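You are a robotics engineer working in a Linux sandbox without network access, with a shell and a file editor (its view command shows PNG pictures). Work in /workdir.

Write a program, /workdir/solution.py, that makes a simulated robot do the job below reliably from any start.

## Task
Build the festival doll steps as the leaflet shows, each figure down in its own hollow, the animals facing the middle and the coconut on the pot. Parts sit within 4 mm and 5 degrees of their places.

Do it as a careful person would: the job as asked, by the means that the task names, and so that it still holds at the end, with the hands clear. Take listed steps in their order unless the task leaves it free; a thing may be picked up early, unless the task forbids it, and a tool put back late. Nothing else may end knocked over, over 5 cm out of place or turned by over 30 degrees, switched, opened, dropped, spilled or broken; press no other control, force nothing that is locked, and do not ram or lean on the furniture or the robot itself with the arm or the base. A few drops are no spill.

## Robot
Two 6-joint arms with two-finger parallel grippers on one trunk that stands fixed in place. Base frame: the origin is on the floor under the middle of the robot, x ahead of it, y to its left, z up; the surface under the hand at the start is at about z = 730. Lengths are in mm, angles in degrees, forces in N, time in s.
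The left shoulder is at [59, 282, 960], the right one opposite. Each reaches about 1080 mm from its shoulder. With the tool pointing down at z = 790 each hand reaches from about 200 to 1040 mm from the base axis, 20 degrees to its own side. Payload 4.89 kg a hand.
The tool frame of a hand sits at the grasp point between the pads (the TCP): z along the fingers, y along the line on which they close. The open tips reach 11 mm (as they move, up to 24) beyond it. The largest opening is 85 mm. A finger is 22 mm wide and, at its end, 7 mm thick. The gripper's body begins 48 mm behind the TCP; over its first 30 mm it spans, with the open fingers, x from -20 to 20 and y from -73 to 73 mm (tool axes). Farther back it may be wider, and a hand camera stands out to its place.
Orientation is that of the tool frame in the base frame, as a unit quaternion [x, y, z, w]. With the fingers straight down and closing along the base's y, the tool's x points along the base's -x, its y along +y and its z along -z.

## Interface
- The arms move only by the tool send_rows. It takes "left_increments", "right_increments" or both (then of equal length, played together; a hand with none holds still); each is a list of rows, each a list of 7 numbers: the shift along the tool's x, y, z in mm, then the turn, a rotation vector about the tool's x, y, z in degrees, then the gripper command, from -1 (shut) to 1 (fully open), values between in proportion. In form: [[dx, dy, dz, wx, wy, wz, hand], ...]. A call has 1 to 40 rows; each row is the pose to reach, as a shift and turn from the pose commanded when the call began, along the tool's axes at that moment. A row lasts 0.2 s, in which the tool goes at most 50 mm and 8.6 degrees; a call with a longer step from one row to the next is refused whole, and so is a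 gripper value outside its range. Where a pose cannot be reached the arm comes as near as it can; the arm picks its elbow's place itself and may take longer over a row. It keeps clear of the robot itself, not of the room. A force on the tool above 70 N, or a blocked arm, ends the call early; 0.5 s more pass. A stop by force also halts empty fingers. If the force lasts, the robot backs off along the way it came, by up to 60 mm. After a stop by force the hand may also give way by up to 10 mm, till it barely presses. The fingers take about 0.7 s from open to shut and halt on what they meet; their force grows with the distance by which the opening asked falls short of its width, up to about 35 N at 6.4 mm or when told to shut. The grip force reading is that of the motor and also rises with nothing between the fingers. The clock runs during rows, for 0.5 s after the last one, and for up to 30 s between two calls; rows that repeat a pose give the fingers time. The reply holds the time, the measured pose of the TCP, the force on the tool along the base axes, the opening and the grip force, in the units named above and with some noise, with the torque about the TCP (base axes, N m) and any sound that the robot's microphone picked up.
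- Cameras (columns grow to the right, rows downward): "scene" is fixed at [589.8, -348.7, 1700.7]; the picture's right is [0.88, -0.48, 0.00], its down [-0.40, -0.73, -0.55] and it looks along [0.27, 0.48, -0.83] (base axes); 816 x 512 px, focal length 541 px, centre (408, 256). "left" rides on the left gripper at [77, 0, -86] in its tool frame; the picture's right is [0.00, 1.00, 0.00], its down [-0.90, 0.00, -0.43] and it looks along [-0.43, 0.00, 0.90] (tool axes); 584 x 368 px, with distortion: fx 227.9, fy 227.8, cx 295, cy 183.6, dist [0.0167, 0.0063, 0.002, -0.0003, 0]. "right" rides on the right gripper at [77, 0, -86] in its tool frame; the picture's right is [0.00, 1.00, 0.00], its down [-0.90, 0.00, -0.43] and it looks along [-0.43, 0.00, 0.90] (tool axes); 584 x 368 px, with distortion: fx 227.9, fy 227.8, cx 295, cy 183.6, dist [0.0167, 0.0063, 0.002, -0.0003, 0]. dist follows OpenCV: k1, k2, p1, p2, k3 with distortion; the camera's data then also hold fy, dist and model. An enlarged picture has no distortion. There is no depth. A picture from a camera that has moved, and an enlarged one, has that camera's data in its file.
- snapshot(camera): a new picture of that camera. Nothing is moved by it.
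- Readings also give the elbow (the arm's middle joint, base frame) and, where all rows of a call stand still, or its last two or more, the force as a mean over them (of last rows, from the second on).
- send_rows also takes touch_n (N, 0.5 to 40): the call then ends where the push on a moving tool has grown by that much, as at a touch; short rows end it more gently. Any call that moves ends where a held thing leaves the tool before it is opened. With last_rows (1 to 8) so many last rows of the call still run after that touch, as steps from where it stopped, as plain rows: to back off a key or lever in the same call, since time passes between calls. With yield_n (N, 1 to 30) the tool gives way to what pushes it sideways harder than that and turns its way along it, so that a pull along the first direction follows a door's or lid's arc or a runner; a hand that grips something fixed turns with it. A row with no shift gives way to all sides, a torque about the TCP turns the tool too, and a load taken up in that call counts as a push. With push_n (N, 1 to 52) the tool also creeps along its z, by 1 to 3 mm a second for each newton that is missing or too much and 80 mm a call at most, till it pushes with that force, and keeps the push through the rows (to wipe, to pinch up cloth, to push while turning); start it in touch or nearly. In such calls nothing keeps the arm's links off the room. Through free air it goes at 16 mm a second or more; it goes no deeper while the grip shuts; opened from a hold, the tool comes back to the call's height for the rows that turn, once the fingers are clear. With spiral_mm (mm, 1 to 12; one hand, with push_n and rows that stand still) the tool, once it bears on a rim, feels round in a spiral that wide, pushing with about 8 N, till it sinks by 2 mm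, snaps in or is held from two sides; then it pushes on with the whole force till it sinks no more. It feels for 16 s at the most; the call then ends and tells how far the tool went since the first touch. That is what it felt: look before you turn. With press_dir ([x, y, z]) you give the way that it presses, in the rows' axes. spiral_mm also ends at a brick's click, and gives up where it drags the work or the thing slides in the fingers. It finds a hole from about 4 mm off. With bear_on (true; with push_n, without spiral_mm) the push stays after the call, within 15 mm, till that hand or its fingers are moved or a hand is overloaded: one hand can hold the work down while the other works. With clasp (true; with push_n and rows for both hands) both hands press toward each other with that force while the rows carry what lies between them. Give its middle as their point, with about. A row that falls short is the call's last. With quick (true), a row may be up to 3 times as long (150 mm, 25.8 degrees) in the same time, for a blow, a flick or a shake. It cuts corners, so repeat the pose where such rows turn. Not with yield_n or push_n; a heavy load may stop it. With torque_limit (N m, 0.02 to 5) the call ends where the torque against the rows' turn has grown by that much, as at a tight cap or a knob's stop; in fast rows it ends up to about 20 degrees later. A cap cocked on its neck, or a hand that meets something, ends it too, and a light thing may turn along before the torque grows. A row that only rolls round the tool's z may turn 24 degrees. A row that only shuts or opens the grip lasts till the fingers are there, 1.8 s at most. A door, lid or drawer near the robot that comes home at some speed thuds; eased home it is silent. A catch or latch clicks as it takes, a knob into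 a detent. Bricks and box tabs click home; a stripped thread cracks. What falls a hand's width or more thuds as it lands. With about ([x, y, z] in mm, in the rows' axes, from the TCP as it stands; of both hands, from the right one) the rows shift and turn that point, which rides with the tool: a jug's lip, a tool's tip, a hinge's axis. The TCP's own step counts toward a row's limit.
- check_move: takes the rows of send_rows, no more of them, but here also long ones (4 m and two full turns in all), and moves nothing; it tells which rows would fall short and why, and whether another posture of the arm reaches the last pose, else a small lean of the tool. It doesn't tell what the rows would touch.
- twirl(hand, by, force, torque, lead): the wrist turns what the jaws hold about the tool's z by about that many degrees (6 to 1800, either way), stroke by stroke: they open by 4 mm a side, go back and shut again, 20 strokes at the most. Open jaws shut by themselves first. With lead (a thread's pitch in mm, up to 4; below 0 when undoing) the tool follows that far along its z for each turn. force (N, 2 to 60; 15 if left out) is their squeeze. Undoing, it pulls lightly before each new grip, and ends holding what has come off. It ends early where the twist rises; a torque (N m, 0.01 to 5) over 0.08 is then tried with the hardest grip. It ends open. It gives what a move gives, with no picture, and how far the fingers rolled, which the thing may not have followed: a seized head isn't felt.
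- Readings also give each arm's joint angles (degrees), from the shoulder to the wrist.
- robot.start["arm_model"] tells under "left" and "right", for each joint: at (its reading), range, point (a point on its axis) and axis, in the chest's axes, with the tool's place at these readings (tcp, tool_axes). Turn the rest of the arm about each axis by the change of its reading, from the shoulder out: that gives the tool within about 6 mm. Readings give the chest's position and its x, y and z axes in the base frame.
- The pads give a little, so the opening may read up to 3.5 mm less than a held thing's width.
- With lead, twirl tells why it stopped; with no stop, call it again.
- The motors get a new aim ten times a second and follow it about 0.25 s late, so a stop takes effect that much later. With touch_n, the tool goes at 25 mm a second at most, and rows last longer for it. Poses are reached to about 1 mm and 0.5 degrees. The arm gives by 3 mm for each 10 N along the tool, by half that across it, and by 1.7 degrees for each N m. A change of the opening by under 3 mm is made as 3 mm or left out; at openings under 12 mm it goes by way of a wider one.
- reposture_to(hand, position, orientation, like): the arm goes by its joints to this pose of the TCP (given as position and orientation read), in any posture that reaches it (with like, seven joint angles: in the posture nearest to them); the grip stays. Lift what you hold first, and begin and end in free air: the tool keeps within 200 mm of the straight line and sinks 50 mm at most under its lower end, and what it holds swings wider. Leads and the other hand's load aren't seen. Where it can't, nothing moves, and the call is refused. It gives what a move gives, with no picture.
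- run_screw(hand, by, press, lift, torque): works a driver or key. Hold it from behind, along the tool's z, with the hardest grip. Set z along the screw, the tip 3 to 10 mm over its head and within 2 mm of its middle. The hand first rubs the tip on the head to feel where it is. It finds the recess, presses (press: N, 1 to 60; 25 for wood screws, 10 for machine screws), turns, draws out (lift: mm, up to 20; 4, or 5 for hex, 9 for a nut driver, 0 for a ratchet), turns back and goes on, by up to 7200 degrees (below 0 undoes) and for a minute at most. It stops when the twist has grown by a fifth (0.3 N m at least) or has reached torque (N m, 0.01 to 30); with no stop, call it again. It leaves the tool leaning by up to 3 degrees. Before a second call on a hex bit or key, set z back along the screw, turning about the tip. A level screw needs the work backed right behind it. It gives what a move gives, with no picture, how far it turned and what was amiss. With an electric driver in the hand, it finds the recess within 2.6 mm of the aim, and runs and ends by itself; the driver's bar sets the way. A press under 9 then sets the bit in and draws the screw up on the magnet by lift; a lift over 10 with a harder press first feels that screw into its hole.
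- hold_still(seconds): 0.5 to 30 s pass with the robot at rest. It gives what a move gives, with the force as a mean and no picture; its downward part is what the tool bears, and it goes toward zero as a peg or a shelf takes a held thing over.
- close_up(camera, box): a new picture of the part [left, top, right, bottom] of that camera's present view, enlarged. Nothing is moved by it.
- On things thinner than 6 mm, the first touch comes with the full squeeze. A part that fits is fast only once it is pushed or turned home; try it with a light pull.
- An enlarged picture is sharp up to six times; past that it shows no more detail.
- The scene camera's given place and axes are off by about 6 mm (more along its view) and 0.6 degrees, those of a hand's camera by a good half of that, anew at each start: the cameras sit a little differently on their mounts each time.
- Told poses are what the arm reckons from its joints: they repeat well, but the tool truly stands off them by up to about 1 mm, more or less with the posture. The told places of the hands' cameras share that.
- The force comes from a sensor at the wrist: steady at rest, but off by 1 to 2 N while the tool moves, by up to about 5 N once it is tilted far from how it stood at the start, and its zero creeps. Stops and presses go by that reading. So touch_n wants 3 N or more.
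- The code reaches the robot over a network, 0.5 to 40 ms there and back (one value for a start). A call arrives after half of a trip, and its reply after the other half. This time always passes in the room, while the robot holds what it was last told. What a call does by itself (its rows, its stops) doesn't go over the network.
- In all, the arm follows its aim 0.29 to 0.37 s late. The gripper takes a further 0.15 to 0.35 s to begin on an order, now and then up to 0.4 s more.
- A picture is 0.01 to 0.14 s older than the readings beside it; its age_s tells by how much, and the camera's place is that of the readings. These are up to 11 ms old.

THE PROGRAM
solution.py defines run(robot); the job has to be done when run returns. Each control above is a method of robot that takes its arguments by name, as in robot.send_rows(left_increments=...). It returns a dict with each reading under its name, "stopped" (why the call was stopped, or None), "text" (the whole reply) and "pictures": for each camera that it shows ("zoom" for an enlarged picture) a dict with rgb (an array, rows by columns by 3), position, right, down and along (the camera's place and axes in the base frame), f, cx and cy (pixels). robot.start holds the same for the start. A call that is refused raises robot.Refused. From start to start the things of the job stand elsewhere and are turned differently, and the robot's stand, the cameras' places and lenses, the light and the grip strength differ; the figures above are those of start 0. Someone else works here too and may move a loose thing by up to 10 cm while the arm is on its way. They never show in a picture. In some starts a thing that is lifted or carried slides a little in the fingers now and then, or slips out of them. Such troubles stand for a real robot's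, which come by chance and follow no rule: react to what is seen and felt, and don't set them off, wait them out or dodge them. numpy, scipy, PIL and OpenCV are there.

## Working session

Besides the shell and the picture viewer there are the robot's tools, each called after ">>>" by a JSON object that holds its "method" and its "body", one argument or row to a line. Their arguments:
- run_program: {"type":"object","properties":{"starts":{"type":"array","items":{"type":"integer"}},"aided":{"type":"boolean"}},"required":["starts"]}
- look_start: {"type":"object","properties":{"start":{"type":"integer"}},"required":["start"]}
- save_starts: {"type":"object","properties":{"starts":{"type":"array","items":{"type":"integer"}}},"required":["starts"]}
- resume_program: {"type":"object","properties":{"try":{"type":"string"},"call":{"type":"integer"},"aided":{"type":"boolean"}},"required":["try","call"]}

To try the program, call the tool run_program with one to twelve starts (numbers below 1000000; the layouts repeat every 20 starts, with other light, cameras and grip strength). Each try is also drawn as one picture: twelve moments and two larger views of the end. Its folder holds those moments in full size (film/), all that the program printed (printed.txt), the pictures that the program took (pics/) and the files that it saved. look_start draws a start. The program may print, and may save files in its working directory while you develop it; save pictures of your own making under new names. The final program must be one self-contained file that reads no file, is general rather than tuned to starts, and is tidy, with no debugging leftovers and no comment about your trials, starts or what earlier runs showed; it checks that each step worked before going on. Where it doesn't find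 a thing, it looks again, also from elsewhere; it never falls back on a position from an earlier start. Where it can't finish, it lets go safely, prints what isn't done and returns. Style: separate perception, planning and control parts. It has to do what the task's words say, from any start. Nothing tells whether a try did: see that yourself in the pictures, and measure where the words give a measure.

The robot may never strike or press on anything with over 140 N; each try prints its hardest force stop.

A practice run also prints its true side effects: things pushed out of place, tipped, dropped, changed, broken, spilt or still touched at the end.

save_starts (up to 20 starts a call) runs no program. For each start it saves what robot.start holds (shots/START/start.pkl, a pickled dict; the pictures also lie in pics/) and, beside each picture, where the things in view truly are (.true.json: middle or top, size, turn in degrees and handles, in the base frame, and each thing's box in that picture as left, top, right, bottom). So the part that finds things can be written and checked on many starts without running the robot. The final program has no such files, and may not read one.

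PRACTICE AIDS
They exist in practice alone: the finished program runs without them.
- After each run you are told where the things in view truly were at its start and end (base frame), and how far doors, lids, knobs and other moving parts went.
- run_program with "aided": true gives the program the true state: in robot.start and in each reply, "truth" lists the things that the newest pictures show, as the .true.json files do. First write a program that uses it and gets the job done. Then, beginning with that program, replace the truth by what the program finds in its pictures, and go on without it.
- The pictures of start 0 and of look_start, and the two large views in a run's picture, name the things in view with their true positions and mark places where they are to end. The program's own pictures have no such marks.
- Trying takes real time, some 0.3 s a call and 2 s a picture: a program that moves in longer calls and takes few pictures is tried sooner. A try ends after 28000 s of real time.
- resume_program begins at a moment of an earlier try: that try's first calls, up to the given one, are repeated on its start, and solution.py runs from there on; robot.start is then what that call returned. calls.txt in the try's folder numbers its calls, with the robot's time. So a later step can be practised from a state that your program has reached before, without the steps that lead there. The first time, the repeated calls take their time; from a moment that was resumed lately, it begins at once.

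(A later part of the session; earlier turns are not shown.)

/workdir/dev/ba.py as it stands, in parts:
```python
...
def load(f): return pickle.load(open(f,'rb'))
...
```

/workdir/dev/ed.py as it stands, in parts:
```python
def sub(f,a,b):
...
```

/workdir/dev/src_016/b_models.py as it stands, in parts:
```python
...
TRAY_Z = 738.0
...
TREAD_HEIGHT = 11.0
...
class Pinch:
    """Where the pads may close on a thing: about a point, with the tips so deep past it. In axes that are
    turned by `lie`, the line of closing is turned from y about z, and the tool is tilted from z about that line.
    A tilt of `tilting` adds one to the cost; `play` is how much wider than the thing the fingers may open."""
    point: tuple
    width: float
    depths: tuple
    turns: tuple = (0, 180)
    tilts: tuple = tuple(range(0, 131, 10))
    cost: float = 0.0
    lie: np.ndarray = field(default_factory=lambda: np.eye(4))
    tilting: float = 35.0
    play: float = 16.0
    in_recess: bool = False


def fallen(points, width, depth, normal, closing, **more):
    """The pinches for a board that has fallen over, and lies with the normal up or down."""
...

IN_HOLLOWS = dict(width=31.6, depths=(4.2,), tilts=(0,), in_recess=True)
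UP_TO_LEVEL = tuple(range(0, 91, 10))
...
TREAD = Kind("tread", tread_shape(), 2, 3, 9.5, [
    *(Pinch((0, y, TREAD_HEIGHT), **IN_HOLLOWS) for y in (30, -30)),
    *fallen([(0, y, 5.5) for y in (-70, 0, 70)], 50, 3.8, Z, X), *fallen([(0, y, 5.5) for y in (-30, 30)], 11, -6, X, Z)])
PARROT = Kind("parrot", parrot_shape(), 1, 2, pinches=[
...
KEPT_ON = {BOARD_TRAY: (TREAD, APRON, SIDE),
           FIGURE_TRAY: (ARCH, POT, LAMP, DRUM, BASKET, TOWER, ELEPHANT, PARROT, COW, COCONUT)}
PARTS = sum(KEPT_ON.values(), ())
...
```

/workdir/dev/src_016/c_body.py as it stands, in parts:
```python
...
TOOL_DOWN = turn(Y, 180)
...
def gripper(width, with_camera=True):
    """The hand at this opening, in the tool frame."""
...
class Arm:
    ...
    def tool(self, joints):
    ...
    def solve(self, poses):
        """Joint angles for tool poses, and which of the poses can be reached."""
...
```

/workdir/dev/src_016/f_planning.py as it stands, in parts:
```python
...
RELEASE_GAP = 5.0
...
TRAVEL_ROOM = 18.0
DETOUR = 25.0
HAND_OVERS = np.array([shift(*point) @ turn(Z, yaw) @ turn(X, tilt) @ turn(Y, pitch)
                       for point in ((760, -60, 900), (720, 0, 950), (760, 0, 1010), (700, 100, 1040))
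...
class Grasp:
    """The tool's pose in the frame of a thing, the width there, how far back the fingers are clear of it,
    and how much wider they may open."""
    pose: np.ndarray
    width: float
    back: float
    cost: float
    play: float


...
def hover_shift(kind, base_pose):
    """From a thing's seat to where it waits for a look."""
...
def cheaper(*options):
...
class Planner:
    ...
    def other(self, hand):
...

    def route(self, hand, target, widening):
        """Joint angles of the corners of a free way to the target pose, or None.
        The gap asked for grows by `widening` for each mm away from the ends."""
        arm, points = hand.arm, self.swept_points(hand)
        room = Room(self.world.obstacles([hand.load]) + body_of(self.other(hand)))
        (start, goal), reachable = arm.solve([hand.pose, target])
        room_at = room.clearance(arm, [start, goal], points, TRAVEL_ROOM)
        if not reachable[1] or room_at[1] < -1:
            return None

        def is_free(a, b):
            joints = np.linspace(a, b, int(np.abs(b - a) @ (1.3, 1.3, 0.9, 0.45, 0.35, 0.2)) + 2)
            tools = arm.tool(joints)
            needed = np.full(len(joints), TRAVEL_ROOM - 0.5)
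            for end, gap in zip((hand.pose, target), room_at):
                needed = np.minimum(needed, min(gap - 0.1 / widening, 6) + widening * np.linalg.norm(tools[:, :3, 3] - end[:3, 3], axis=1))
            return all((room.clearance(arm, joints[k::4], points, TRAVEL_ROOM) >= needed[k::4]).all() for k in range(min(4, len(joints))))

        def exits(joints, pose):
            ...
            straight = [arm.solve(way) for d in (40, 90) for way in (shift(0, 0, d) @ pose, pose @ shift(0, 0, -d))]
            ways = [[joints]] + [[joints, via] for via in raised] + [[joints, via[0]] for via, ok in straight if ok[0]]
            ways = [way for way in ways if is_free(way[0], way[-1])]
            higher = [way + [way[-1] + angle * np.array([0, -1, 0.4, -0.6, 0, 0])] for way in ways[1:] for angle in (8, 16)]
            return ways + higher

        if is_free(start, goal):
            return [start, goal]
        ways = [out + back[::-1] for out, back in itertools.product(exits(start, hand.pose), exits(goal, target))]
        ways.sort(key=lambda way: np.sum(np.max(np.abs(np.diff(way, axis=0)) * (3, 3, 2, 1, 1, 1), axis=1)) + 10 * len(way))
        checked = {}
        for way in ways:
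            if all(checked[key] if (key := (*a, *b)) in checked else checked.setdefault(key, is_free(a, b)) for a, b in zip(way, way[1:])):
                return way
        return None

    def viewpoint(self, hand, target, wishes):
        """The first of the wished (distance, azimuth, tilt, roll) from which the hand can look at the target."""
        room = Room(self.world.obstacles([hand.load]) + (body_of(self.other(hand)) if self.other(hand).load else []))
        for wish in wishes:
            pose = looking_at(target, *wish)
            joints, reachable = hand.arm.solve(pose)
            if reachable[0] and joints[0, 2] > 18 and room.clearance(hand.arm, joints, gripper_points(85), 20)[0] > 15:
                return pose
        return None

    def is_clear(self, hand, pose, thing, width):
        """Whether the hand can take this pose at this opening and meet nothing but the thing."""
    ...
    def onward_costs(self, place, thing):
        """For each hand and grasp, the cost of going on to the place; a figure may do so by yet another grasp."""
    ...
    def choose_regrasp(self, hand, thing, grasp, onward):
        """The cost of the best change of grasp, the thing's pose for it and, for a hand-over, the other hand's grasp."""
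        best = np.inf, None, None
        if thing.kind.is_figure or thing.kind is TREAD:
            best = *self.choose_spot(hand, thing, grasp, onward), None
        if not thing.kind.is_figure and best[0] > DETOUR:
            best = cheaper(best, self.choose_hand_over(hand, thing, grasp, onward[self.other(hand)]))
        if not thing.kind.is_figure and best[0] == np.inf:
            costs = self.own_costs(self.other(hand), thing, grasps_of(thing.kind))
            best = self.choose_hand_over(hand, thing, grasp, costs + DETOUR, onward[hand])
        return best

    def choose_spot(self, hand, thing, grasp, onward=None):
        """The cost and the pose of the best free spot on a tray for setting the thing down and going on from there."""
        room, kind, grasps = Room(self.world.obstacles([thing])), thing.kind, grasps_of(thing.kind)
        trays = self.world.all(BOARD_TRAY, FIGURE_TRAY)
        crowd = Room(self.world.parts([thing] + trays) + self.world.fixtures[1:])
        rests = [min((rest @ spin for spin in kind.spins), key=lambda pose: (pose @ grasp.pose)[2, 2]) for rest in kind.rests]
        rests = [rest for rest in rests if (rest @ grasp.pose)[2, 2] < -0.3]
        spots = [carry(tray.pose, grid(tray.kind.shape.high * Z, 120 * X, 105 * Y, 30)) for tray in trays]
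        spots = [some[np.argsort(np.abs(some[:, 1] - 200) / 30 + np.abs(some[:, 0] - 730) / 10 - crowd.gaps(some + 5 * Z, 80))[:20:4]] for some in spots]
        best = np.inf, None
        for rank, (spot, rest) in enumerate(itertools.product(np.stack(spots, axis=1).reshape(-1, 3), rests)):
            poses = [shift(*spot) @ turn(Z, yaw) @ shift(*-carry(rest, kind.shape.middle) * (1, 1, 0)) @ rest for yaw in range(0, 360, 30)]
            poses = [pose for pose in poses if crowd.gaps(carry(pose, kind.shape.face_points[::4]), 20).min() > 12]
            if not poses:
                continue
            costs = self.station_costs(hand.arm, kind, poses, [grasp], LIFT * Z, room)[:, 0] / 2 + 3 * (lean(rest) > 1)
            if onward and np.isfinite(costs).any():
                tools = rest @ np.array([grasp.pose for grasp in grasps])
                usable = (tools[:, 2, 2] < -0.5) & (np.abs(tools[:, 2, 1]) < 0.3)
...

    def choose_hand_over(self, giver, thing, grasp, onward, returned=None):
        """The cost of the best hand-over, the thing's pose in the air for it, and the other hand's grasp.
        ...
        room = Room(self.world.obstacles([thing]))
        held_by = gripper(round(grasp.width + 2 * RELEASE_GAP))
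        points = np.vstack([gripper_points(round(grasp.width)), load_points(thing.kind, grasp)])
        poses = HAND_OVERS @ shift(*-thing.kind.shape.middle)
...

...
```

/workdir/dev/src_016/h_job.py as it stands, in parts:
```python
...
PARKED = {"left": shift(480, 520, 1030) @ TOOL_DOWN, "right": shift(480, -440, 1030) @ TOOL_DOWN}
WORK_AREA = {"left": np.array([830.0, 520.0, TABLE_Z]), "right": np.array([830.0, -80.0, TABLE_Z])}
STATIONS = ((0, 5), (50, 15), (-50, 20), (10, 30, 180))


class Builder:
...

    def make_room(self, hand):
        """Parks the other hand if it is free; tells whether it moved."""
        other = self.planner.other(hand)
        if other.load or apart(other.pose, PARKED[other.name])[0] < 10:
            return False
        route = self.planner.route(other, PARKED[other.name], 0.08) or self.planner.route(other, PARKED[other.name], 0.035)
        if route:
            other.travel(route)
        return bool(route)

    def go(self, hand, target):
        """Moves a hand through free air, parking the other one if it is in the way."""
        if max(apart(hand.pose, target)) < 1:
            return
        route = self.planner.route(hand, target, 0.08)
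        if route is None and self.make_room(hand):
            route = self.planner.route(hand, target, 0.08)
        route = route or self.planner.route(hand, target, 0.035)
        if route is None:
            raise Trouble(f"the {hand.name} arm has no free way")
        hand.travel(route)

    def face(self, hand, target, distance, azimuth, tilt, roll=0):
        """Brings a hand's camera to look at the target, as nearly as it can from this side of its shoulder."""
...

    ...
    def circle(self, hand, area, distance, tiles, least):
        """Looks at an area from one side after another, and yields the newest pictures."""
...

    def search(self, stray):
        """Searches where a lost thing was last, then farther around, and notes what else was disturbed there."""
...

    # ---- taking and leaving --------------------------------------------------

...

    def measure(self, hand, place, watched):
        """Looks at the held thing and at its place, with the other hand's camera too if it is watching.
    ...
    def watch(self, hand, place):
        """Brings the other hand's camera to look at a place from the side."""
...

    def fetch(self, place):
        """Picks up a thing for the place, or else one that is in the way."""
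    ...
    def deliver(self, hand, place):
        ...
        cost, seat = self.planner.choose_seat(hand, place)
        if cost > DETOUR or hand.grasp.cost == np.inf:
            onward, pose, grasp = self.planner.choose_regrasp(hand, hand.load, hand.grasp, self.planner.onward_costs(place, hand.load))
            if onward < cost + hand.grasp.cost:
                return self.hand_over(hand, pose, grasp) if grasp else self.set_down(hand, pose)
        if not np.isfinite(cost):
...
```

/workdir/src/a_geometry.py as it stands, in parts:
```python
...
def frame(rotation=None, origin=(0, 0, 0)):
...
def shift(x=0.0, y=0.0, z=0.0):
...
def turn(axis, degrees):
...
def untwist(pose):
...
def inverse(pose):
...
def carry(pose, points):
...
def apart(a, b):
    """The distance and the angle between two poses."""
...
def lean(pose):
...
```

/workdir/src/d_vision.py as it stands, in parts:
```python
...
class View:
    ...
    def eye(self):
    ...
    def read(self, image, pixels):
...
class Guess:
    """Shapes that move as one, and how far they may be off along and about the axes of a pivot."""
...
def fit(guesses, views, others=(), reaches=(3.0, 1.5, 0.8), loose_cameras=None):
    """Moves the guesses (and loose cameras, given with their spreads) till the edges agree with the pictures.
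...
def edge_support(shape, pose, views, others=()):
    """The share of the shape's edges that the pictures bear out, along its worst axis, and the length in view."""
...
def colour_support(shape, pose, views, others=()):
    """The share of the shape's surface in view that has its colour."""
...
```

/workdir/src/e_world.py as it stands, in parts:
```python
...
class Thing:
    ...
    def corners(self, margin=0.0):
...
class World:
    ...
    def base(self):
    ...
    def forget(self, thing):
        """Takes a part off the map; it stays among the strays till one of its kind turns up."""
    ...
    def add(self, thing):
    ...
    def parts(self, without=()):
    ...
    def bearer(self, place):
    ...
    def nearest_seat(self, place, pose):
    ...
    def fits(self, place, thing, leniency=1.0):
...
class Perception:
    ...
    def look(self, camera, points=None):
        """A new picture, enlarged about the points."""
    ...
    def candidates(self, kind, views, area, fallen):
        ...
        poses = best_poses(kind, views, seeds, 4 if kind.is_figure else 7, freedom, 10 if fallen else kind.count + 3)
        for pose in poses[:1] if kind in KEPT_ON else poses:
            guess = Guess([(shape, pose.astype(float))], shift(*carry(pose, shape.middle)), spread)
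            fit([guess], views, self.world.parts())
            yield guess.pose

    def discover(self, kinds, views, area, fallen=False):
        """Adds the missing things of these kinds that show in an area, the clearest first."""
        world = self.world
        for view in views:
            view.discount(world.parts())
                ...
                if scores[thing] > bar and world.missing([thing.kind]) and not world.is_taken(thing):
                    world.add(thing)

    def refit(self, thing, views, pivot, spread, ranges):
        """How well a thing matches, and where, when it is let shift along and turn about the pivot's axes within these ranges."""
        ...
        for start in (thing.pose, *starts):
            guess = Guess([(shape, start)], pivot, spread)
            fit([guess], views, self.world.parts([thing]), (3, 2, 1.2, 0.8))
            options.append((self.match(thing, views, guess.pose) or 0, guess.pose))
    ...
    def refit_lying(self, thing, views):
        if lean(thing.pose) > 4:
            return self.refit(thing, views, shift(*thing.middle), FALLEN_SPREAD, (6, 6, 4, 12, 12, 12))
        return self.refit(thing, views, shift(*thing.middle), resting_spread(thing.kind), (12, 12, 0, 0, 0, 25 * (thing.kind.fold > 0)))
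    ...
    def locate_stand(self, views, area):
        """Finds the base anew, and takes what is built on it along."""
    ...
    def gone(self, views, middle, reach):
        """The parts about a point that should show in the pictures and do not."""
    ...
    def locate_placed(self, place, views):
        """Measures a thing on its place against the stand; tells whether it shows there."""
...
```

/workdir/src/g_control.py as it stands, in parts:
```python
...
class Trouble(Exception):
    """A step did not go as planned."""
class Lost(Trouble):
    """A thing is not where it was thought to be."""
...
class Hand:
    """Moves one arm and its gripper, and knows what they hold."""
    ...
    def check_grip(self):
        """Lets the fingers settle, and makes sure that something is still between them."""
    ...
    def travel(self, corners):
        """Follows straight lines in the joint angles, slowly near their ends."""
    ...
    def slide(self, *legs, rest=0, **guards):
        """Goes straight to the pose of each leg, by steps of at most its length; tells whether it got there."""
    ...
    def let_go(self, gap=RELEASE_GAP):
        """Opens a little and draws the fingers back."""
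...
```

```bash
cd /workdir; cat > /tmp/e4.py <<'E'
exec(open('dev/ed.py').read())
# prior-centred refits
sub('e','''            guess = Guess([(shape, start)], pivot, spread)
''','''            guess = Guess([thing.part], pivot, spread, untwist(inverse(pivot) @ start @ inverse(thing.pose) @ pivot))
''')
# flips
sub('e','''        for pose in poses[:1] if kind in KEPT_ON else poses:
            guess = Guess([(shape, pose.astype(float))], shift(*carry(pose, shape.middle)), spread)
            fit([guess], views, self.world.parts())
            yield guess.pose
''','''        flips = [shift(*shape.middle) @ turn(axis, 180) @ shift(*-shape.middle) for axis in (X, Y, Z) if fallen and not kind.is_figure]
        for pose in poses[:1] if kind in KEPT_ON else poses:
            guesses = [Guess([(shape, pose @ flip)], shift(*carry(pose, shape.middle)), spread) for flip in [np.eye(4)] + flips]
            for guess in guesses:
                fit([guess], views, self.world.parts())
            yield max((guess.pose for guess in guesses), key=lambda pose: not flips or self.evidence(shape, pose, views))

    def evidence(self, shape, pose, views):
        """Grows with how much of the pictures a shape explains."""
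        share, length = edge_support(shape, pose, views, self.world.parts())
        return share * np.sqrt(length) * colour_support(shape, pose, views, self.world.parts())
''')
sub('b','''IN_HOLLOWS = dict(width=31.6, depths=(4.2,), tilts=(0,), in_recess=True)''','''IN_HOLLOWS = dict(width=31.6, depths=(5.5,), tilts=(0,), in_recess=True)''')
sub('b','''    *(Pinch((0, y, TREAD_HEIGHT), **IN_HOLLOWS) for y in (30, -30)),
''','''    Pinch((0, 0, 5.5), 50, (4.4,), (90, 270), (0,)), *(Pinch((0, y, TREAD_HEIGHT), cost=9, **IN_HOLLOWS) for y in (30, -30)),
''')
sub('f','''    """The tool's pose in the frame of a thing, the width there, how far back the fingers are clear of it,
    and how much wider they may open."""''','''    """The tool's pose in the frame of a thing, the width there, how far back the fingers are clear of it,
    how much wider they may open, and how often the thing held so would not go into its place."""''')
sub('f','''    play: float


''','''    play: float
    setbacks: int = 0


''')
s=open('src/h_job.py').read()
a=s.index('    def search(self, stray):'); b=s.index('    # ---- taking and leaving')
s=s[:a]+'''    def free_hand(self, point):
        """The empty hand nearest to a point, with the other one out of its way."""
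        hand = min((hand for hand in self.hands.values() if not hand.load), key=lambda hand: np.linalg.norm(hand.arm.shoulder - point))
        self.make_room(hand)
        return hand

    def examine(self, thing):
        """Looks at a thing that has turned up from all round, to settle how it lies."""
        hand, kind, middle = self.free_hand(thing.middle), thing.kind, thing.middle
        views = [self.eyes.look(hand.name, thing.corners(35)) for station in ALL_SIDES
                 if self.face(hand, middle, 170 + kind.shape.radius, *station)]
        if len(views) > 1:
            self.world.forget(thing)
            reach = 10 + 0.3 * kind.shape.radius
            self.eyes.discover([kind], views, (middle, reach * X, reach * Y), fallen=True)

    def search(self, stray):
        """Searches where a lost thing was last, then farther around, and notes what else was disturbed there."""
        world, last = self.world, np.r_[stray.middle[:2], TRAY_Z]
        for middle, reach, distance in [(last, 125, 270), (last, 260, 400)] + [(middle, 280, 420) for middle in WORK_AREA.values()]:
            area = middle, reach * X, reach * Y
            for views in self.circle(self.free_hand(middle), area, distance + stray.kind.shape.radius, 2 if stray.kind.is_figure else 1, 2):
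                if stray is world.base:
                    self.eyes.locate_stand(views, area)
                    self.base_is_near = False
                for thing in self.eyes.gone(views, last, 110):
                    world.forget(thing)
                for thing in self.eyes.discover(PARTS, views, area, fallen=True):
                    self.examine(thing)
                if stray not in world.strays:
                    return
        world.strays.remove(stray)
        raise Trouble(f"the {stray.kind.name} could not be found again")

    def inspect(self):
        """Looks the stand over, and frees the places of things that no longer sit right."""
        world = self.world
        hand = self.free_hand(world.base.middle)
        if not self.face(hand, world.base.middle + 90 * Z, 320, 0, 25):
            return
        for place in world.places:
            if place.thing:
                if not self.eyes.locate_placed(place, [self.eyes.look(hand.name, place.thing.corners(25))]):
                    world.forget(place.thing)
                elif not world.fits(place, place.thing, 1.5):
                    place.thing = None

'''+s[b:]
a=s.index('    def measure(self, hand, place, watched):'); b=s.index('    def fetch(self, place):')
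s=s[:a]+'''    def watch(self, hand, place, attempt):
        """Brings the other hand's camera to look at a place; gives the names of the cameras that see it."""
        watcher = self.planner.other(hand)
        target, distance = (self.world.seat(place)[:3, 3] + 20 * Z, 340) if place.kind.is_figure else (self.world.base.middle + 70 * Z, 440)
        return [hand.name] + [watcher.name] * self.face(watcher, target, distance, *WATCH_POSTS[attempt])

    def measure(self, hand, place, cameras):
        """Looks at the held thing and at its place. Gives how far the thing was from where it was
        thought to be, or infinity if the pictures leave doubt."""
        thing, expected = hand.load, hand.load.pose
        seat = Thing(thing.kind, self.world.nearest_seat(place, thing.pose))
        points = np.vstack([thing.corners(8), seat.corners(30)])
        held, borne = self.eyes.measure(hand, place, [self.eyes.look(camera, points) for camera in cameras])
        if not held:
            hand.check_grip()
        if len(cameras) > 1 and not borne:
            raise Lost(self.world.bearer(place), "is not where it was")
        return apart(expected, thing.pose)[0] if held and borne else np.inf

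    def insert(self, hand, place, slack):
        """Lowers the held thing till it touches; tells whether it got down to its seat, and lifts it again if not."""
        kind, seated = place.kind, self.world.nearest_seat(place, hand.load.pose) @ hand.grasp.pose
        if not self.planner.is_clear(hand, seated, hand.load, hand.width + RELEASE_GAP):
            raise Trouble(f"the {kind.name} has slid too far in the fingers")
        above, rim, below = (shift(0, 0, height) @ seated for height in (kind.entry + 7, kind.entry + 2, -6))
        hand.slide((above, 5), (rim, 2), (below, 2), touch_n=4 if kind.is_figure else 9)
        if hand.pose[2, 3] - seated[2, 3] < slack:
            return True
        hand.slide((above, 8), (shift(*hover_shift(kind, self.world.base.pose)) @ seated, 8), rest=2)
        return False

    def put(self, hand, place, seat):
        """Puts the held thing into its place and checks that it sits there."""
        thing, kind, cameras = hand.load, place.kind, [hand.name]
        self.go(hand, shift(*hover_shift(kind, self.world.base.pose)) @ seat @ hand.grasp.pose)
        for attempt in range(len(WATCH_POSTS)):
            if attempt or not kind.is_figure or self.measure(hand, place, cameras) > 2.5:
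                cameras = self.watch(hand, place, attempt)
                if self.measure(hand, place, cameras) == np.inf:
                    continue
            if self.insert(hand, place, 1.8 + 0.5 * attempt):
                break
        else:
            hand.grasp.setbacks += 1
            self.inspect()
            raise Trouble(f"the {kind.name} does not go into its place")
        hand.let_go()
        place.thing = thing
        if not self.eyes.locate_placed(place, [self.eyes.look(camera, thing.corners(25)) for camera in cameras]):
            raise Lost(thing, "did not stay in its place")
        if not self.world.fits(place, thing):
            place.thing = None
            raise Trouble(f"the {kind.name} does not sit right")

'''+s[b:]
open('src/h_job.py','w').write(s)
sub('h','''        if cost > DETOUR or hand.grasp.cost == np.inf:
            onward, pose, grasp = self.planner.choose_regrasp(hand, hand.load, hand.grasp, self.planner.onward_costs(place, hand.load))
            if onward < cost + hand.grasp.cost:
''','''        if (burden := cost + 20 * hand.grasp.setbacks) > DETOUR:
            onward, pose, grasp = self.planner.choose_regrasp(hand, hand.load, hand.grasp, self.planner.onward_costs(place, hand.load))
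            if onward < burden + hand.grasp.cost:
''')
sub('h','''STATIONS = ((0, 5), (50, 15), (-50, 20), (10, 30, 180))
''','''ALOFT = {"left": shift(680, 330, 1090) @ TOOL_DOWN, "right": shift(680, -120, 1090) @ TOOL_DOWN}
# Places to look from: the azimuth, tilt and roll of the tool.
STATIONS = ((0, 5), (50, 15), (-50, 20), (10, 30, 180))
ALL_SIDES = ((0, 20), (65, 20), (-65, 20), (0, 0, 180))
WATCH_POSTS = ((5, 35), (25, 45), (-20, 40), (5, 25))
''')
sub('h','''    def go(self, hand, target):
        """Moves a hand through free air, parking the other one if it is in the way."""''','''    def go(self, hand, target):
        """Moves a hand through free air. If need be it parks the other one, or goes up out of everything first."""''')
sub('h','''        route = route or self.planner.route(hand, target, 0.035)
        if route is None:
            raise''','''        route = route or self.planner.route(hand, target, 0.035)
        if route is None and self.planner.route(hand, target, 0.035, ALOFT[hand.name]):
            self.go(hand, ALOFT[hand.name]) if target is not ALOFT[hand.name] else None
            route = self.planner.route(hand, target, 0.035)
        if route is None:
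            raise''')
sub('e','''        """Adds the missing things of these kinds that show in an area, the clearest first."""
        world = self.world
''','''        """Adds the missing things of these kinds that show in an area, the clearest first, and gives them."""
        world, known = self.world, len(self.world.things)
''')
sub('e','''                    world.add(thing)
''','''                    world.add(thing)
        return world.things[known:]
''')
E
python3 /tmp/e4.py; cat dev/t34.py; cat dev/par.sh
```

```text
# mock-robot test of recovery planning: python3 dev/t34.py seed0 seed1 [kind]
exec(open('dev/t15.py').read().split("if __name__")[0])
TR=[]
def send(s,poses,rest=2,**g):
    T=poses[-1]
    if g.get('touch_n') and s.load: T=shift(0,0,6 if s.mode=='put' else 8)@T
    q,ok=s.arm.solve(poses)
    if not ok.all(): TR.append('UNREACH')
    tele(s,T); s.width=s.opening if s.opening else s.want
    if s.load: s.load.pose=s.pose@inverse(s.grasp.pose)
    return True
Hand.send=send; Hand.check_grip=lambda s:None
Perception.look=lambda *a,**k:None; Perception.locate=Perception.locate_held=Perception.locate_placed=lambda *a:True; Perception.gone=lambda *a:[]; Perception.measure=lambda *a:(True,True)
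def wrapb(n,f):
    g=getattr(Builder,n)
    def w(s,*a): f(s,*a); return g(s,*a)
    setattr(Builder,n,w)
def _r(s,h,t,g): h.want=g.width; TR.append(f'{h.name[0]}:{t.kind.name[:3]}{desc(t.pose@g.pose)}/g{g.cost:.0f}')
wrapb('reach_for',_r); wrapb('put',lambda s,h,p,seat:(setattr(h,'mode','put'),TR.append('PUT'+desc(seat@h.grasp.pose)))); wrapb('set_down',lambda s,h,p:(setattr(h,'mode','sd'),TR.append(f'SD{lean(p):.0f}'))); wrapb('hand_over',lambda *a:TR.append('HO'))
def scenario(seed,kname=None):
    rng=np.random.default_rng(seed); b=mk(int(rng.integers(20))); W,P=b.world,b.planner
    for h in b.hands.values(): tele(h,PARKED[h.name])
    W.move_stand(shift(*P.base_shift())); b.base_is_near=True
    k=rng.choice([i for i,p in enumerate(W.places) if kname in (None,p.kind.name) or kname=='fig' and p.kind.is_figure]); pl=W.places[k]
    for p in W.places[:k]: t=W.loose(p.kind)[rng.integers(len(W.loose(p.kind)))]; t.pose=W.seat(p); p.thing=t
    t=W.loose(pl.kind)[0]; a,c=t.middle,W.seat(pl)[:3,3]; W.things.remove(t); relief=W.relief(); room=Room(W.obstacles())
    for _ in range(3000):
        if _%300==0: r=rng.integers(1,len(t.kind.rests)) if rng.random()<.85 else 0
        if not t.kind.is_figure and t.kind is not TREAD: r=[i for i,x in enumerate(t.kind.rests) if x[2,3]<5 and i][rng.integers(2 if t.kind is not APRON else 1)]
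        m=a+(c-a)*rng.random()+rng.normal(size=3)*(35+_/30); T=turn(Z,rng.uniform(0,360))@t.kind.rests[r]@turn(Z,rng.uniform(0,360)*(t.kind.fold==0)); T[:2,3]+=m[:2]-carry(T,t.kind.shape.middle)[:2]
        pts=carry(T,t.kind.shape.face_points); z=relief(pts); zc=float(relief(m[None])[0]); T[2,3]+=zc
        if (abs(z-zc)<1).mean()>.8 and room.gaps(pts+(zc+.7)*Z,3).min()>0 and 650<m[0]<1000: break
    else: return None
    t.pose=T; W.things.append(t); others=[x for x in W.loose(pl.kind) if x is not t]
    for x in others: W.things.remove(x)
    return b,pl,t
if __name__=='__main__':
  for seed in range(int(sys.argv[1]),int(sys.argv[2])):
    sc=scenario(seed,(sys.argv+[None])[3])
    if not sc: continue
    b,pl,t=sc; TR.clear(); t0=time.time(); d=f'{seed} {pl.name} {t.middle.round().astype(int)} l{lean(t.pose):.0f}'; n=0
    for i in range(14):
        if pl.thing or n>2: break
        try: b.advance(pl)
        except Trouble as e: TR.append('!'+str(e).replace('the ','')); n+=1
    print('ok  ' if pl.thing else 'FAIL',d,' '.join(TR),f'{time.time()-t0:.0f}s',flush=True)
#!/bin/sh
# par.sh script a b c [args]
export OMP_NUM_THREADS=1 OPENBLAS_NUM_THREADS=1; s=$1; a=$2; b=$3; c=$4; shift 4
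timeout 560 python3 $s $a $b $* > /tmp/a.txt 2>&1 &
timeout 560 python3 $s $b $c $* > /tmp/b.txt 2>&1; wait; cat /tmp/a.txt /tmp/b.txt | cut -c1-200
```

```bash
cd /workdir; cat > /tmp/e5.py <<'E'
exec(open('dev/ed.py').read())
s=open('src/h_job.py').read()
a=s.index('    def make_room('); b=s.index('    def face(')
s=s[:a]+'''    def make_room(self, hand):
        """Parks the other hand if it is free; tells whether it moved."""
        other = self.planner.other(hand)
        if other.load or apart(other.pose, PARKED[other.name])[0] < 10:
            return False
        route = self.planner.any_route(other, PARKED[other.name])
        if route:
            other.travel(route)
        return bool(route)

    def go(self, hand, target):
        """Moves a hand through free air, parking the other one if it is in the way."""
        if max(apart(hand.pose, target)) < 1:
            return
        route = self.planner.route(hand, hand.pose, target, ROOMY)
        if route is None:
            self.make_room(hand)
            route = self.planner.any_route(hand, target)
        if route is None:
            raise Trouble(f"the {hand.name} arm has no free way")
        hand.travel(route)

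'''+s[b:]
open('src/h_job.py','w').write(s)
sub('h','''ALOFT = {"left": shift(680, 330, 1090) @ TOOL_DOWN, "right": shift(680, -120, 1090) @ TOOL_DOWN}
''','')
sub('f','''DETOUR = 25.0
''','''ROOMY, NARROW = 0.08, 0.035
ALOFT = {"left": shift(680, 330, 1060) @ TOOL_DOWN, "right": shift(680, -120, 1060) @ TOOL_DOWN}
DETOUR = 25.0
''')
sub('f','''    def route(self, hand, target, widening):
        """Joint angles of the corners of a free way to the target pose, or None.''','''    def route(self, hand, origin, target, widening):
        """Joint angles of the corners of a free way between two poses, or None.''')
sub('f','''arm.solve([hand.pose, target])''','''arm.solve([origin, target])''')
sub('f','''zip((hand.pose, target), room_at)''','''zip((origin, target), room_at)''')
sub('f','''exits(start, hand.pose)''','''exits(start, origin)''')
sub('f','''    def viewpoint(self,''','''    def any_route(self, hand, target):
        """A roomy way, or else a narrow one, or else one that first leads up clear of everything."""
        if route := self.route(hand, hand.pose, target, ROOMY) or self.route(hand, hand.pose, target, NARROW):
            return route
        down = self.route(hand, ALOFT[hand.name], target, NARROW)
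        up = down and self.route(hand, hand.pose, ALOFT[hand.name], NARROW)
        return up and up + down[1:]

    def viewpoint(self,''')
sub('f','''        if not thing.kind.is_figure and best[0] > DETOUR:
            best = cheaper(best, self.choose_hand_over(hand, thing, grasp, onward[self.other(hand)]))
''','''        if best[0] > DETOUR or lean(best[1]) > 1:
            best = cheaper(best, self.choose_hand_over(hand, thing, grasp, onward[self.other(hand)]))
''')
sub('f','''fingers)).min() < 15 or \\''','''fingers)).min() < least_gap or \\''')
sub('f','''        held_by = gripper(round(grasp.width + 2 * RELEASE_GAP))
''','''        held_by, least_gap = gripper(round(grasp.width + 2 * RELEASE_GAP)), 6 if thing.kind.is_figure else 15
''')
sub('f','''+ 3 * (lean(rest) > 1)''','''+ 12 * (lean(rest) > 1)''')
sub('f','''(rest @ grasp.pose)[2, 2] < -0.3]''','''(rest @ grasp.pose)[2, 2] < -0.15]''')
sub('e','''        if lean(thing.pose) > 4:
            return''','''        if lean(thing.pose) > 4 or any(hand.load is thing for hand in self.hands.values()):
            return''')
s=open('dev/t34.py').read()
s=s.replace("def scenario(","""_lg=Hand.let_go
def lg(h,*a):
    t=h.load; _lg(h,*a)
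    if t.kind.is_figure and lean(t.pose)>20 and t.middle[2]<800: t.pose=shift(*t.middle)@frame(t.pose[:3,:3])@turn(Z,np.random.uniform(-7,7))@frame(t.pose[:3,:3].T)@shift(*-t.middle)@t.pose
Hand.let_go=lg; Builder.inspect=lambda s:None
def scenario(""")
open('dev/t34.py','w').write(s)
E
python3 /tmp/e5.py; dev/par.sh dev/t34.py 0 22 44 fig
```

```text
ok   0 left cow [804 151 801] l105 r:cowt13/g19 HO l:cowt55/g5 PUTt10 6s
ok   1 right elephant [739  96 752] l174 l:elet49/g23 HO r:elet15/g3 PUTt30 7s
ok   2 coconut [832 130 843] l99 l:coct14/g7 PUTt90 6s
ok   3 left parrot [795 -18 750] l103 l:part23/g11 SD0 l:part16/g2 PUTt16 14s
ok   4 right lamp [775 -58 752] l96 l:lamt36/g4 PUTt60 6s
ok   5 basket [847  45 754] l91 l:bast11/g9 HO r:bast51/g0 PUTt10 14s
ok   6 right elephant [818 159 853] l0 l:elet0/g2 PUTt0 1s
ok   7 left cow [791 267 801] l105 l:cowt20/g20 HO r:cowt95/g6 UNREACH PUTt51 UNREACH 13s
ok   8 tower [847 156 841] l103 l:towt43/g4 PUTt60 2s
ok   9 left lamp [695  24 752] l96 l:lamt36/g4 PUTt60 3s
ok   10 right lamp [709  23 752] l96 r:lamt26/g6 PUTt70 8s
FAIL 11 left parrot [832 148 802] l103 !no parrot can be taken !no parrot can be taken !no parrot can be taken 1s
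ok   12 coconut [ 718 -154  751] l99 l:coct15/g7 PUTt90 2s
ok   13 left lamp [668 -95 752] l96 l:lamt36/g4 PUTt60 2s
ok   14 basket [858 -12 754] l91 l:bast23/g6 PUTt70 20s
ok   15 right cow [820 -99 760] l80 r:cowt10/g13 HO l:cowt57/g3 PUTt40 15s
ok   16 drum [734 -34 754] l91 l:drut41/g3 PUTt50 4s
ok   17 basket [883  50 754] l91 l:bast20/g11 HO r:bast43/g1 PUTt20 5s
ok   18 left elephant [802 217 812] l174 l:elet71/g19 SD102 l:elet32/g9 PUTt70 6s
ok   19 left elephant [752  67 743] l102 r:elet12/g12 HO l:elet48/g1 PUTt20 3s
ok   20 coconut [ 662 -194  750] l126 l:coct36/g7 PUTt90 1s
ok   21 basket [672 275 746] l91 l:bast23/g8 HO r:bast43/g0 PUTt10 8s
ok   22 tower [793  27 749] l103 l:towt43/g4 PUTt60 7s
ok   23 right cow [900 -49 759] l83 r:cowt27/g10 HO l:cowt55/g7 PUTt10 19s
ok   24 tower [778 -72 749] l103 l:towt12/g19 HO r:towt45/g1 PUTt40 4s
ok   25 right parrot [852 -37 748] l104 l:part9/g19 HO r:part108/g5 PUTt61 7s
ok   26 right elephant [809 -13 759] l84 l:elet24/g4 SD0 l:elet0/g2 PUTt0 45s
ok   27 right cow [817 -89 765] l0 r:cowt14/g4 PUTt14 1s
ok   28 left lamp [727 -70 752] l96 l:lamt27/g6 PUTt70 18s
ok   29 pot [844 169 850] l90 l:pott13/g5 PUTt80 7s
ok   30 coconut [858 228 842] l126 l:coct36/g7 PUTt90 5s
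ok   31 left lamp [735 -62 752] l96 r:lamt36/g4 PUTt60 10s
ok   32 right parrot [843 -92 750] l103 r:part3/g12 HO l:part84/g13 HO r:part0/g1 SD0 l:part19/g2 PUTt19 22s
ok   33 left elephant [750 152 769] l84 l:elet14/g13 HO r:elet0/g0 SD0 l:elet0/g2 PUTt0 26s
ok   34 pot [915 173 888] l180 l:pott80/g9 SD90 l:pott61/g2 PUTt30 7s
ok   35 tower [881 -63 768] l0 l:towt20/g0 PUTt20 1s
FAIL 36 right parrot [833  94 742] l103 l:bast10/g0 SD0 !no parrot can be taken !no parrot can be taken !no parrot can be taken 16s
ok   37 right cow [739 194 770] l80 r:cowt24/g4 SD0 l:cowt10/g4 PUTt10 22s
ok   38 right elephant [ 842 -149  761] l0 r:elet0/g0 SD0 l:elet0/g2 PUTt0 3s
ok   39 right elephant [849 164 843] l102 l:elet12/g12 SD102 l:elet23/g10 PUTt80 10s
ok   40 right cow [890 -34 749] l105 r:cowt20/g16 HO l:cowt46/g5 PUTt10 2s
ok   41 right lamp [715 -31 752] l96 l:lamt36/g4 PUTt60 2s
ok   42 basket [773 165 764] l91 l:bast8/g7 HO r:bast38/g0 PUTt10 4s
FAIL 43 left cow [781 254 812] l80 !no cow can be taken !no cow can be taken !no cow can be taken 0s
```

```bash
cd /workdir && wc -l src/*.py && cat dev/hook.py && cat dev/mk.sh
```

```text
   249 src/a_geometry.py
   319 src/b_models.py
   113 src/c_body.py
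   348 src/d_vision.py
   338 src/e_world.py
   360 src/f_planning.py
   113 src/g_control.py
   360 src/h_job.py
  2200 total


# ---------------- DEV HOOK ----------------
import time as _t, pickle as _pk, os as _os, traceback as _tb
_os.makedirs('ov', exist_ok=True)
_S = dict(t=0.0, n=0, calls=0, pend=[], truth=[], b=None, depth=0)
_LOG = open('log.txt', 'w')
def _log(*a):
    _LOG.write(f"{_S['t']:6.1f} c{_S['calls']:<4d}" + ' ' * _S['depth'] + ' '.join(str(x) for x in a) + '\n'); _LOG.flush()
def _p(T): return '(%.1f %.1f %.1f y%.1f l%.1f)' % (*T[:3, 3], heading(T), lean(T))
def _d(a, b): return '[' + ' '.join('%.1f' % v for v in np.r_[b[:3, 3] - a[:3, 3], untwist(b @ inverse(a))[3:]]) + ']'
def _flush():
    for n, v in _S['pend']:
        im = np.clip(v.rgb[..., ::-1] * (230 / np.percentile(v.rgb.max(2), 97)), 0, 255).astype('u1').copy()
        items = _S['b'].world.parts()
        for k, (s, T) in enumerate(items):
            u = v.project(carry(T, s.corners))
            if (u.max(0) < 0).any() or (u.min(0) > v.size).any(): continue
            i, _ = s.seen_edges(carry(inverse(T), v.eye)); P = carry(T, s.edge_points[i])
            P = P[v.shows(P, items[:k] + items[k + 1:])]
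            for u in v.project(P): cv2.circle(im, tuple(int(x) for x in (u * 16)), 18, (255, 0, 255), -1, cv2.LINE_AA, 4)
        cv2.putText(im, f'{n} {v.camera} {v.tag}', (3, 14), 0, 0.5, (0, 255, 255), 1, cv2.LINE_AA)
        cv2.imwrite(f'ov/{n:03d}.jpg', im)
    _S['pend'] = []
class _R:
    def __init__(s, r): s.r, s.start, s.Refused = r, r.start, r.Refused
    def __getattr__(s, name):
        def call(**kw):
            if name != 'close_up' and not _S.get('keep'): _flush()
            _S['calls'] += 1
            try: r = getattr(s.r, name)(**kw)
            except s.Refused as e: _log('REFUSED', name, e); raise
            _S['t'] = r.get('time', _S['t']); _S['truth'] = r.get('truth') or _S['truth']
            if r.get('stopped') and 'as much as was asked' not in r['stopped']: _log('STOPPED', r['stopped'])
            for line in r['text'].split('\n'):
                if any(w in line.lower() for w in ('sound', 'thud', 'click', 'heard')): _log('TEXT', line[:200])
            if 'left_contact_force' in r: _S['last'] = r
            return r
        return call
def _state():
    b = _S['b']; W = b.world
    return dict(things=[(t.kind.name, t.pose.copy()) for t in W.things], places=[W.things.index(p.thing) if p.thing in W.things else None for p in W.places],
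                corr=dict(b.eyes.corrections), gains=dict(b.eyes.gains), blocks=[p for _, p in W.fixtures[1:]], calls=_S['calls'],
                hands={n: (h.pose, h.joints, h.width, h.opening, W.things.index(h.load) if h.load else None, h.grasp and (h.grasp.pose, h.grasp.width, h.grasp.back, h.grasp.cost, h.grasp.play)) for n, h in b.hands.items()})
def _wrap(cls, name, before=None, after=None, nest=False):
    f = getattr(cls, name, None)
    if f is None: return
    def g(*a, **k):
        x = before(*a, **k) if before else None
        _S['depth'] += nest
        try: r = f(*a, **k)
        except Trouble as e:
            if nest and not hasattr(e, 'logged'): e.logged = 1; _log('TROUBLE', name, e)
            raise
        finally: _S['depth'] -= nest
        if after: after(r, x, *a, **k)
        return r
    setattr(cls, name, g)
def _look(v, x, s, camera, *a, **k):
    _S['n'] += 1; v.tag = _S.get('tag', ''); _S['pend'].append((_S['n'], v)); _log('look', _S['n'], camera, 'f%.0f' % v.focal)
    _pk.dump(dict(rgb=v.rgb.astype('u1'), told=v.told, f=v.focal, c=v.centre, camera=camera, state=_state()), open(f"ov/{_S['n']:03d}.pkl", 'wb'))
def _true(t):
    m = t.middle; c = [x for x in _S['truth'] if t.kind.name in x['name'] and np.linalg.norm(np.array(x['centre']) - m) < 25]
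    return 'true' + str((np.array(c[0]['centre']) - m).round(1)) + 'y%s' % c[0].get('yaw') if c else ''
def _fill(s, place):
    if _S.get('tag') == place.name: return
    _S['tag'] = place.name; _log('==== FILL', place.name, 'cpu%.0f' % _t.process_time()); _pk.dump(_state(), open(f"ov/state_{_S['calls']:04d}.pkl", 'wb'))
def _tool(T): z = T[:3, 2]; return '(%.0f %.0f %.0f t%.0f a%.0f)' % (*T[:3, 3], np.degrees(np.arccos(min(1, -z[2]))), np.degrees(np.arctan2(z[1], z[0])))
_wrap(Perception, 'look', after=_look)
_wrap(Perception, 'match', after=lambda r, x, s, kind, *a, **k: _S.update(m0=_S.get('m'), m=r and round(r, 2)))
_wrap(Perception, 'refit', after=lambda r, x, *a, **k: _S.update(m=round(r[0], 2)))
_wrap(Perception, 'locate_held', lambda s, h, v: h.load.pose, lambda r, x, s, h, v: _log('inhand', r, _S.get('m'), _d(x, h.load.pose)))
_wrap(Hand, 'check_grip', lambda h: _log('check_grip w%.1f/%.1f' % (h.width, h.grasp.width)))
_wrap(Perception, 'calibrate', after=lambda r, x, s, c, v: _log('calib', c, r, untwist(s.corrections[c]).round(2), s.gains[c].round(2), _p(s.world.base.pose)))
def _disc(r, x, s, kinds, v, *a, **k):
    for t in s.world.things[x:]: _log('discover', t.kind.name, _p(t.pose), '%.2f' % (s.match(t, v) or 0), _true(t))
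    if s.world.missing(kinds): _log('MISSING', [k.name for k in s.world.missing(kinds)])
_wrap(Perception, 'discover', lambda s, *a, **k: len(s.world.things), _disc)
_wrap(Perception, 'locate', lambda s, t, *a, **k: t.pose, lambda r, x, s, t, *a, **k: _log('locate', t.kind.name, r, _S.get('m'), _d(x, t.pose), _p(t.pose), _true(t)))
_wrap(Perception, 'measure', lambda s, h, p, *a, **k: (h.load.pose, s.world.seat(p)), lambda r, x, s, h, p, *a, **k: _log('measure', [int(v) for v in r], _S.get('m0'), _S.get('m'), 'held', _d(x[0], h.load.pose), 'seat', _d(x[1], s.world.seat(p)), 'off', _d(s.world.nearest_seat(p, h.load.pose), h.load.pose)))
_wrap(Perception, 'locate_placed', lambda s, p, *a, **k: (p.thing, s.world.seat(p)), lambda r, x, s, p, *a, **k: _log('seated', p.name, r, _S.get('m'), 'seat', _d(x[1], s.world.seat(p)), 'off', _d(s.world.nearest_seat(p, x[0].pose), x[0].pose), _true(x[0])))
_wrap(Hand, 'close_on', after=lambda r, x, h, t, g: _log('close', r, 'w%.1f/%.1f' % (h.width, g.width), _S['last'][h.name + '_contact_force']))
_wrap(Hand, 'travel', after=lambda r, x, h, c: _log('travel', h.name, len(c), _tool(h.pose), 'e%.0f' % h.joints[2], 'err%.1f' % apart(h.arm.tool(c[-1])[0], h.pose)[0]))
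_wrap(Hand, 'slide', after=lambda r, x, h, *a, **k: _log('slide', h.name, r, k or '', 'err', _d(a[-1][0], h.pose), 'F', _S['last'][h.name + '_contact_force'], 'w%.1f' % h.width))
_wrap(Builder, 'advance', _fill, nest=True)
_wrap(Builder, 'reach_for', lambda s, h, t, g: _log('reach', h.name, t.kind.name, _tool(t.pose @ g.pose), 'w', g.width, 'g%.1f' % g.cost), nest=True)
for _n in ('put', 'hand_over', 'set_down', 'search', 'draw_base_near', 'survey', 'inspect', 'set_aside', 'withdraw'):
    _wrap(Builder, _n, (lambda n: lambda *a, **k: _log(n))(_n), nest=True)
_init = Builder.__init__
def _binit(s, r): _init(s, r); _S['b'] = s
Builder.__init__ = _binit
_run = run
def run(robot):
    w0 = _t.time()
    try: _run(_R(robot))
    except Exception: _log(_tb.format_exc()); print(_tb.format_exc()[-600:])
    _flush(); _pk.dump(_state(), open('ov/state_end.pkl', 'wb'))
    print('sim %.0f cpu %.0f wall %.0f calls %d pics %d MB %d' % (_S['t'], _t.process_time(), _t.time() - w0, _S['calls'], _S['n'], __import__('resource').getrusage(0).ru_maxrss // 1000))
def _gone(r, x, s, views, middle, reach):
    L = [(t, s.match(t, views) and colour_support(*t.part, views, s.world.parts([t]))) for t in s.world.all(*PARTS) if np.linalg.norm(t.middle - middle) < reach + t.kind.shape.radius]
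    _log('gone', [t.kind.name for t in r], ' '.join('%s%s' % (t.kind.name[:3], m and round(m, 2)) for t, m in L if m is not None and m < 0.55))
_wrap(Perception, 'gone', after=_gone)
#!/bin/sh
cd /workdir; cat src/*.py > solution.py; [ "$1" = final ] || cat dev/hook.py >> solution.py; python3 -c "exec(open('solution.py').read())"
```

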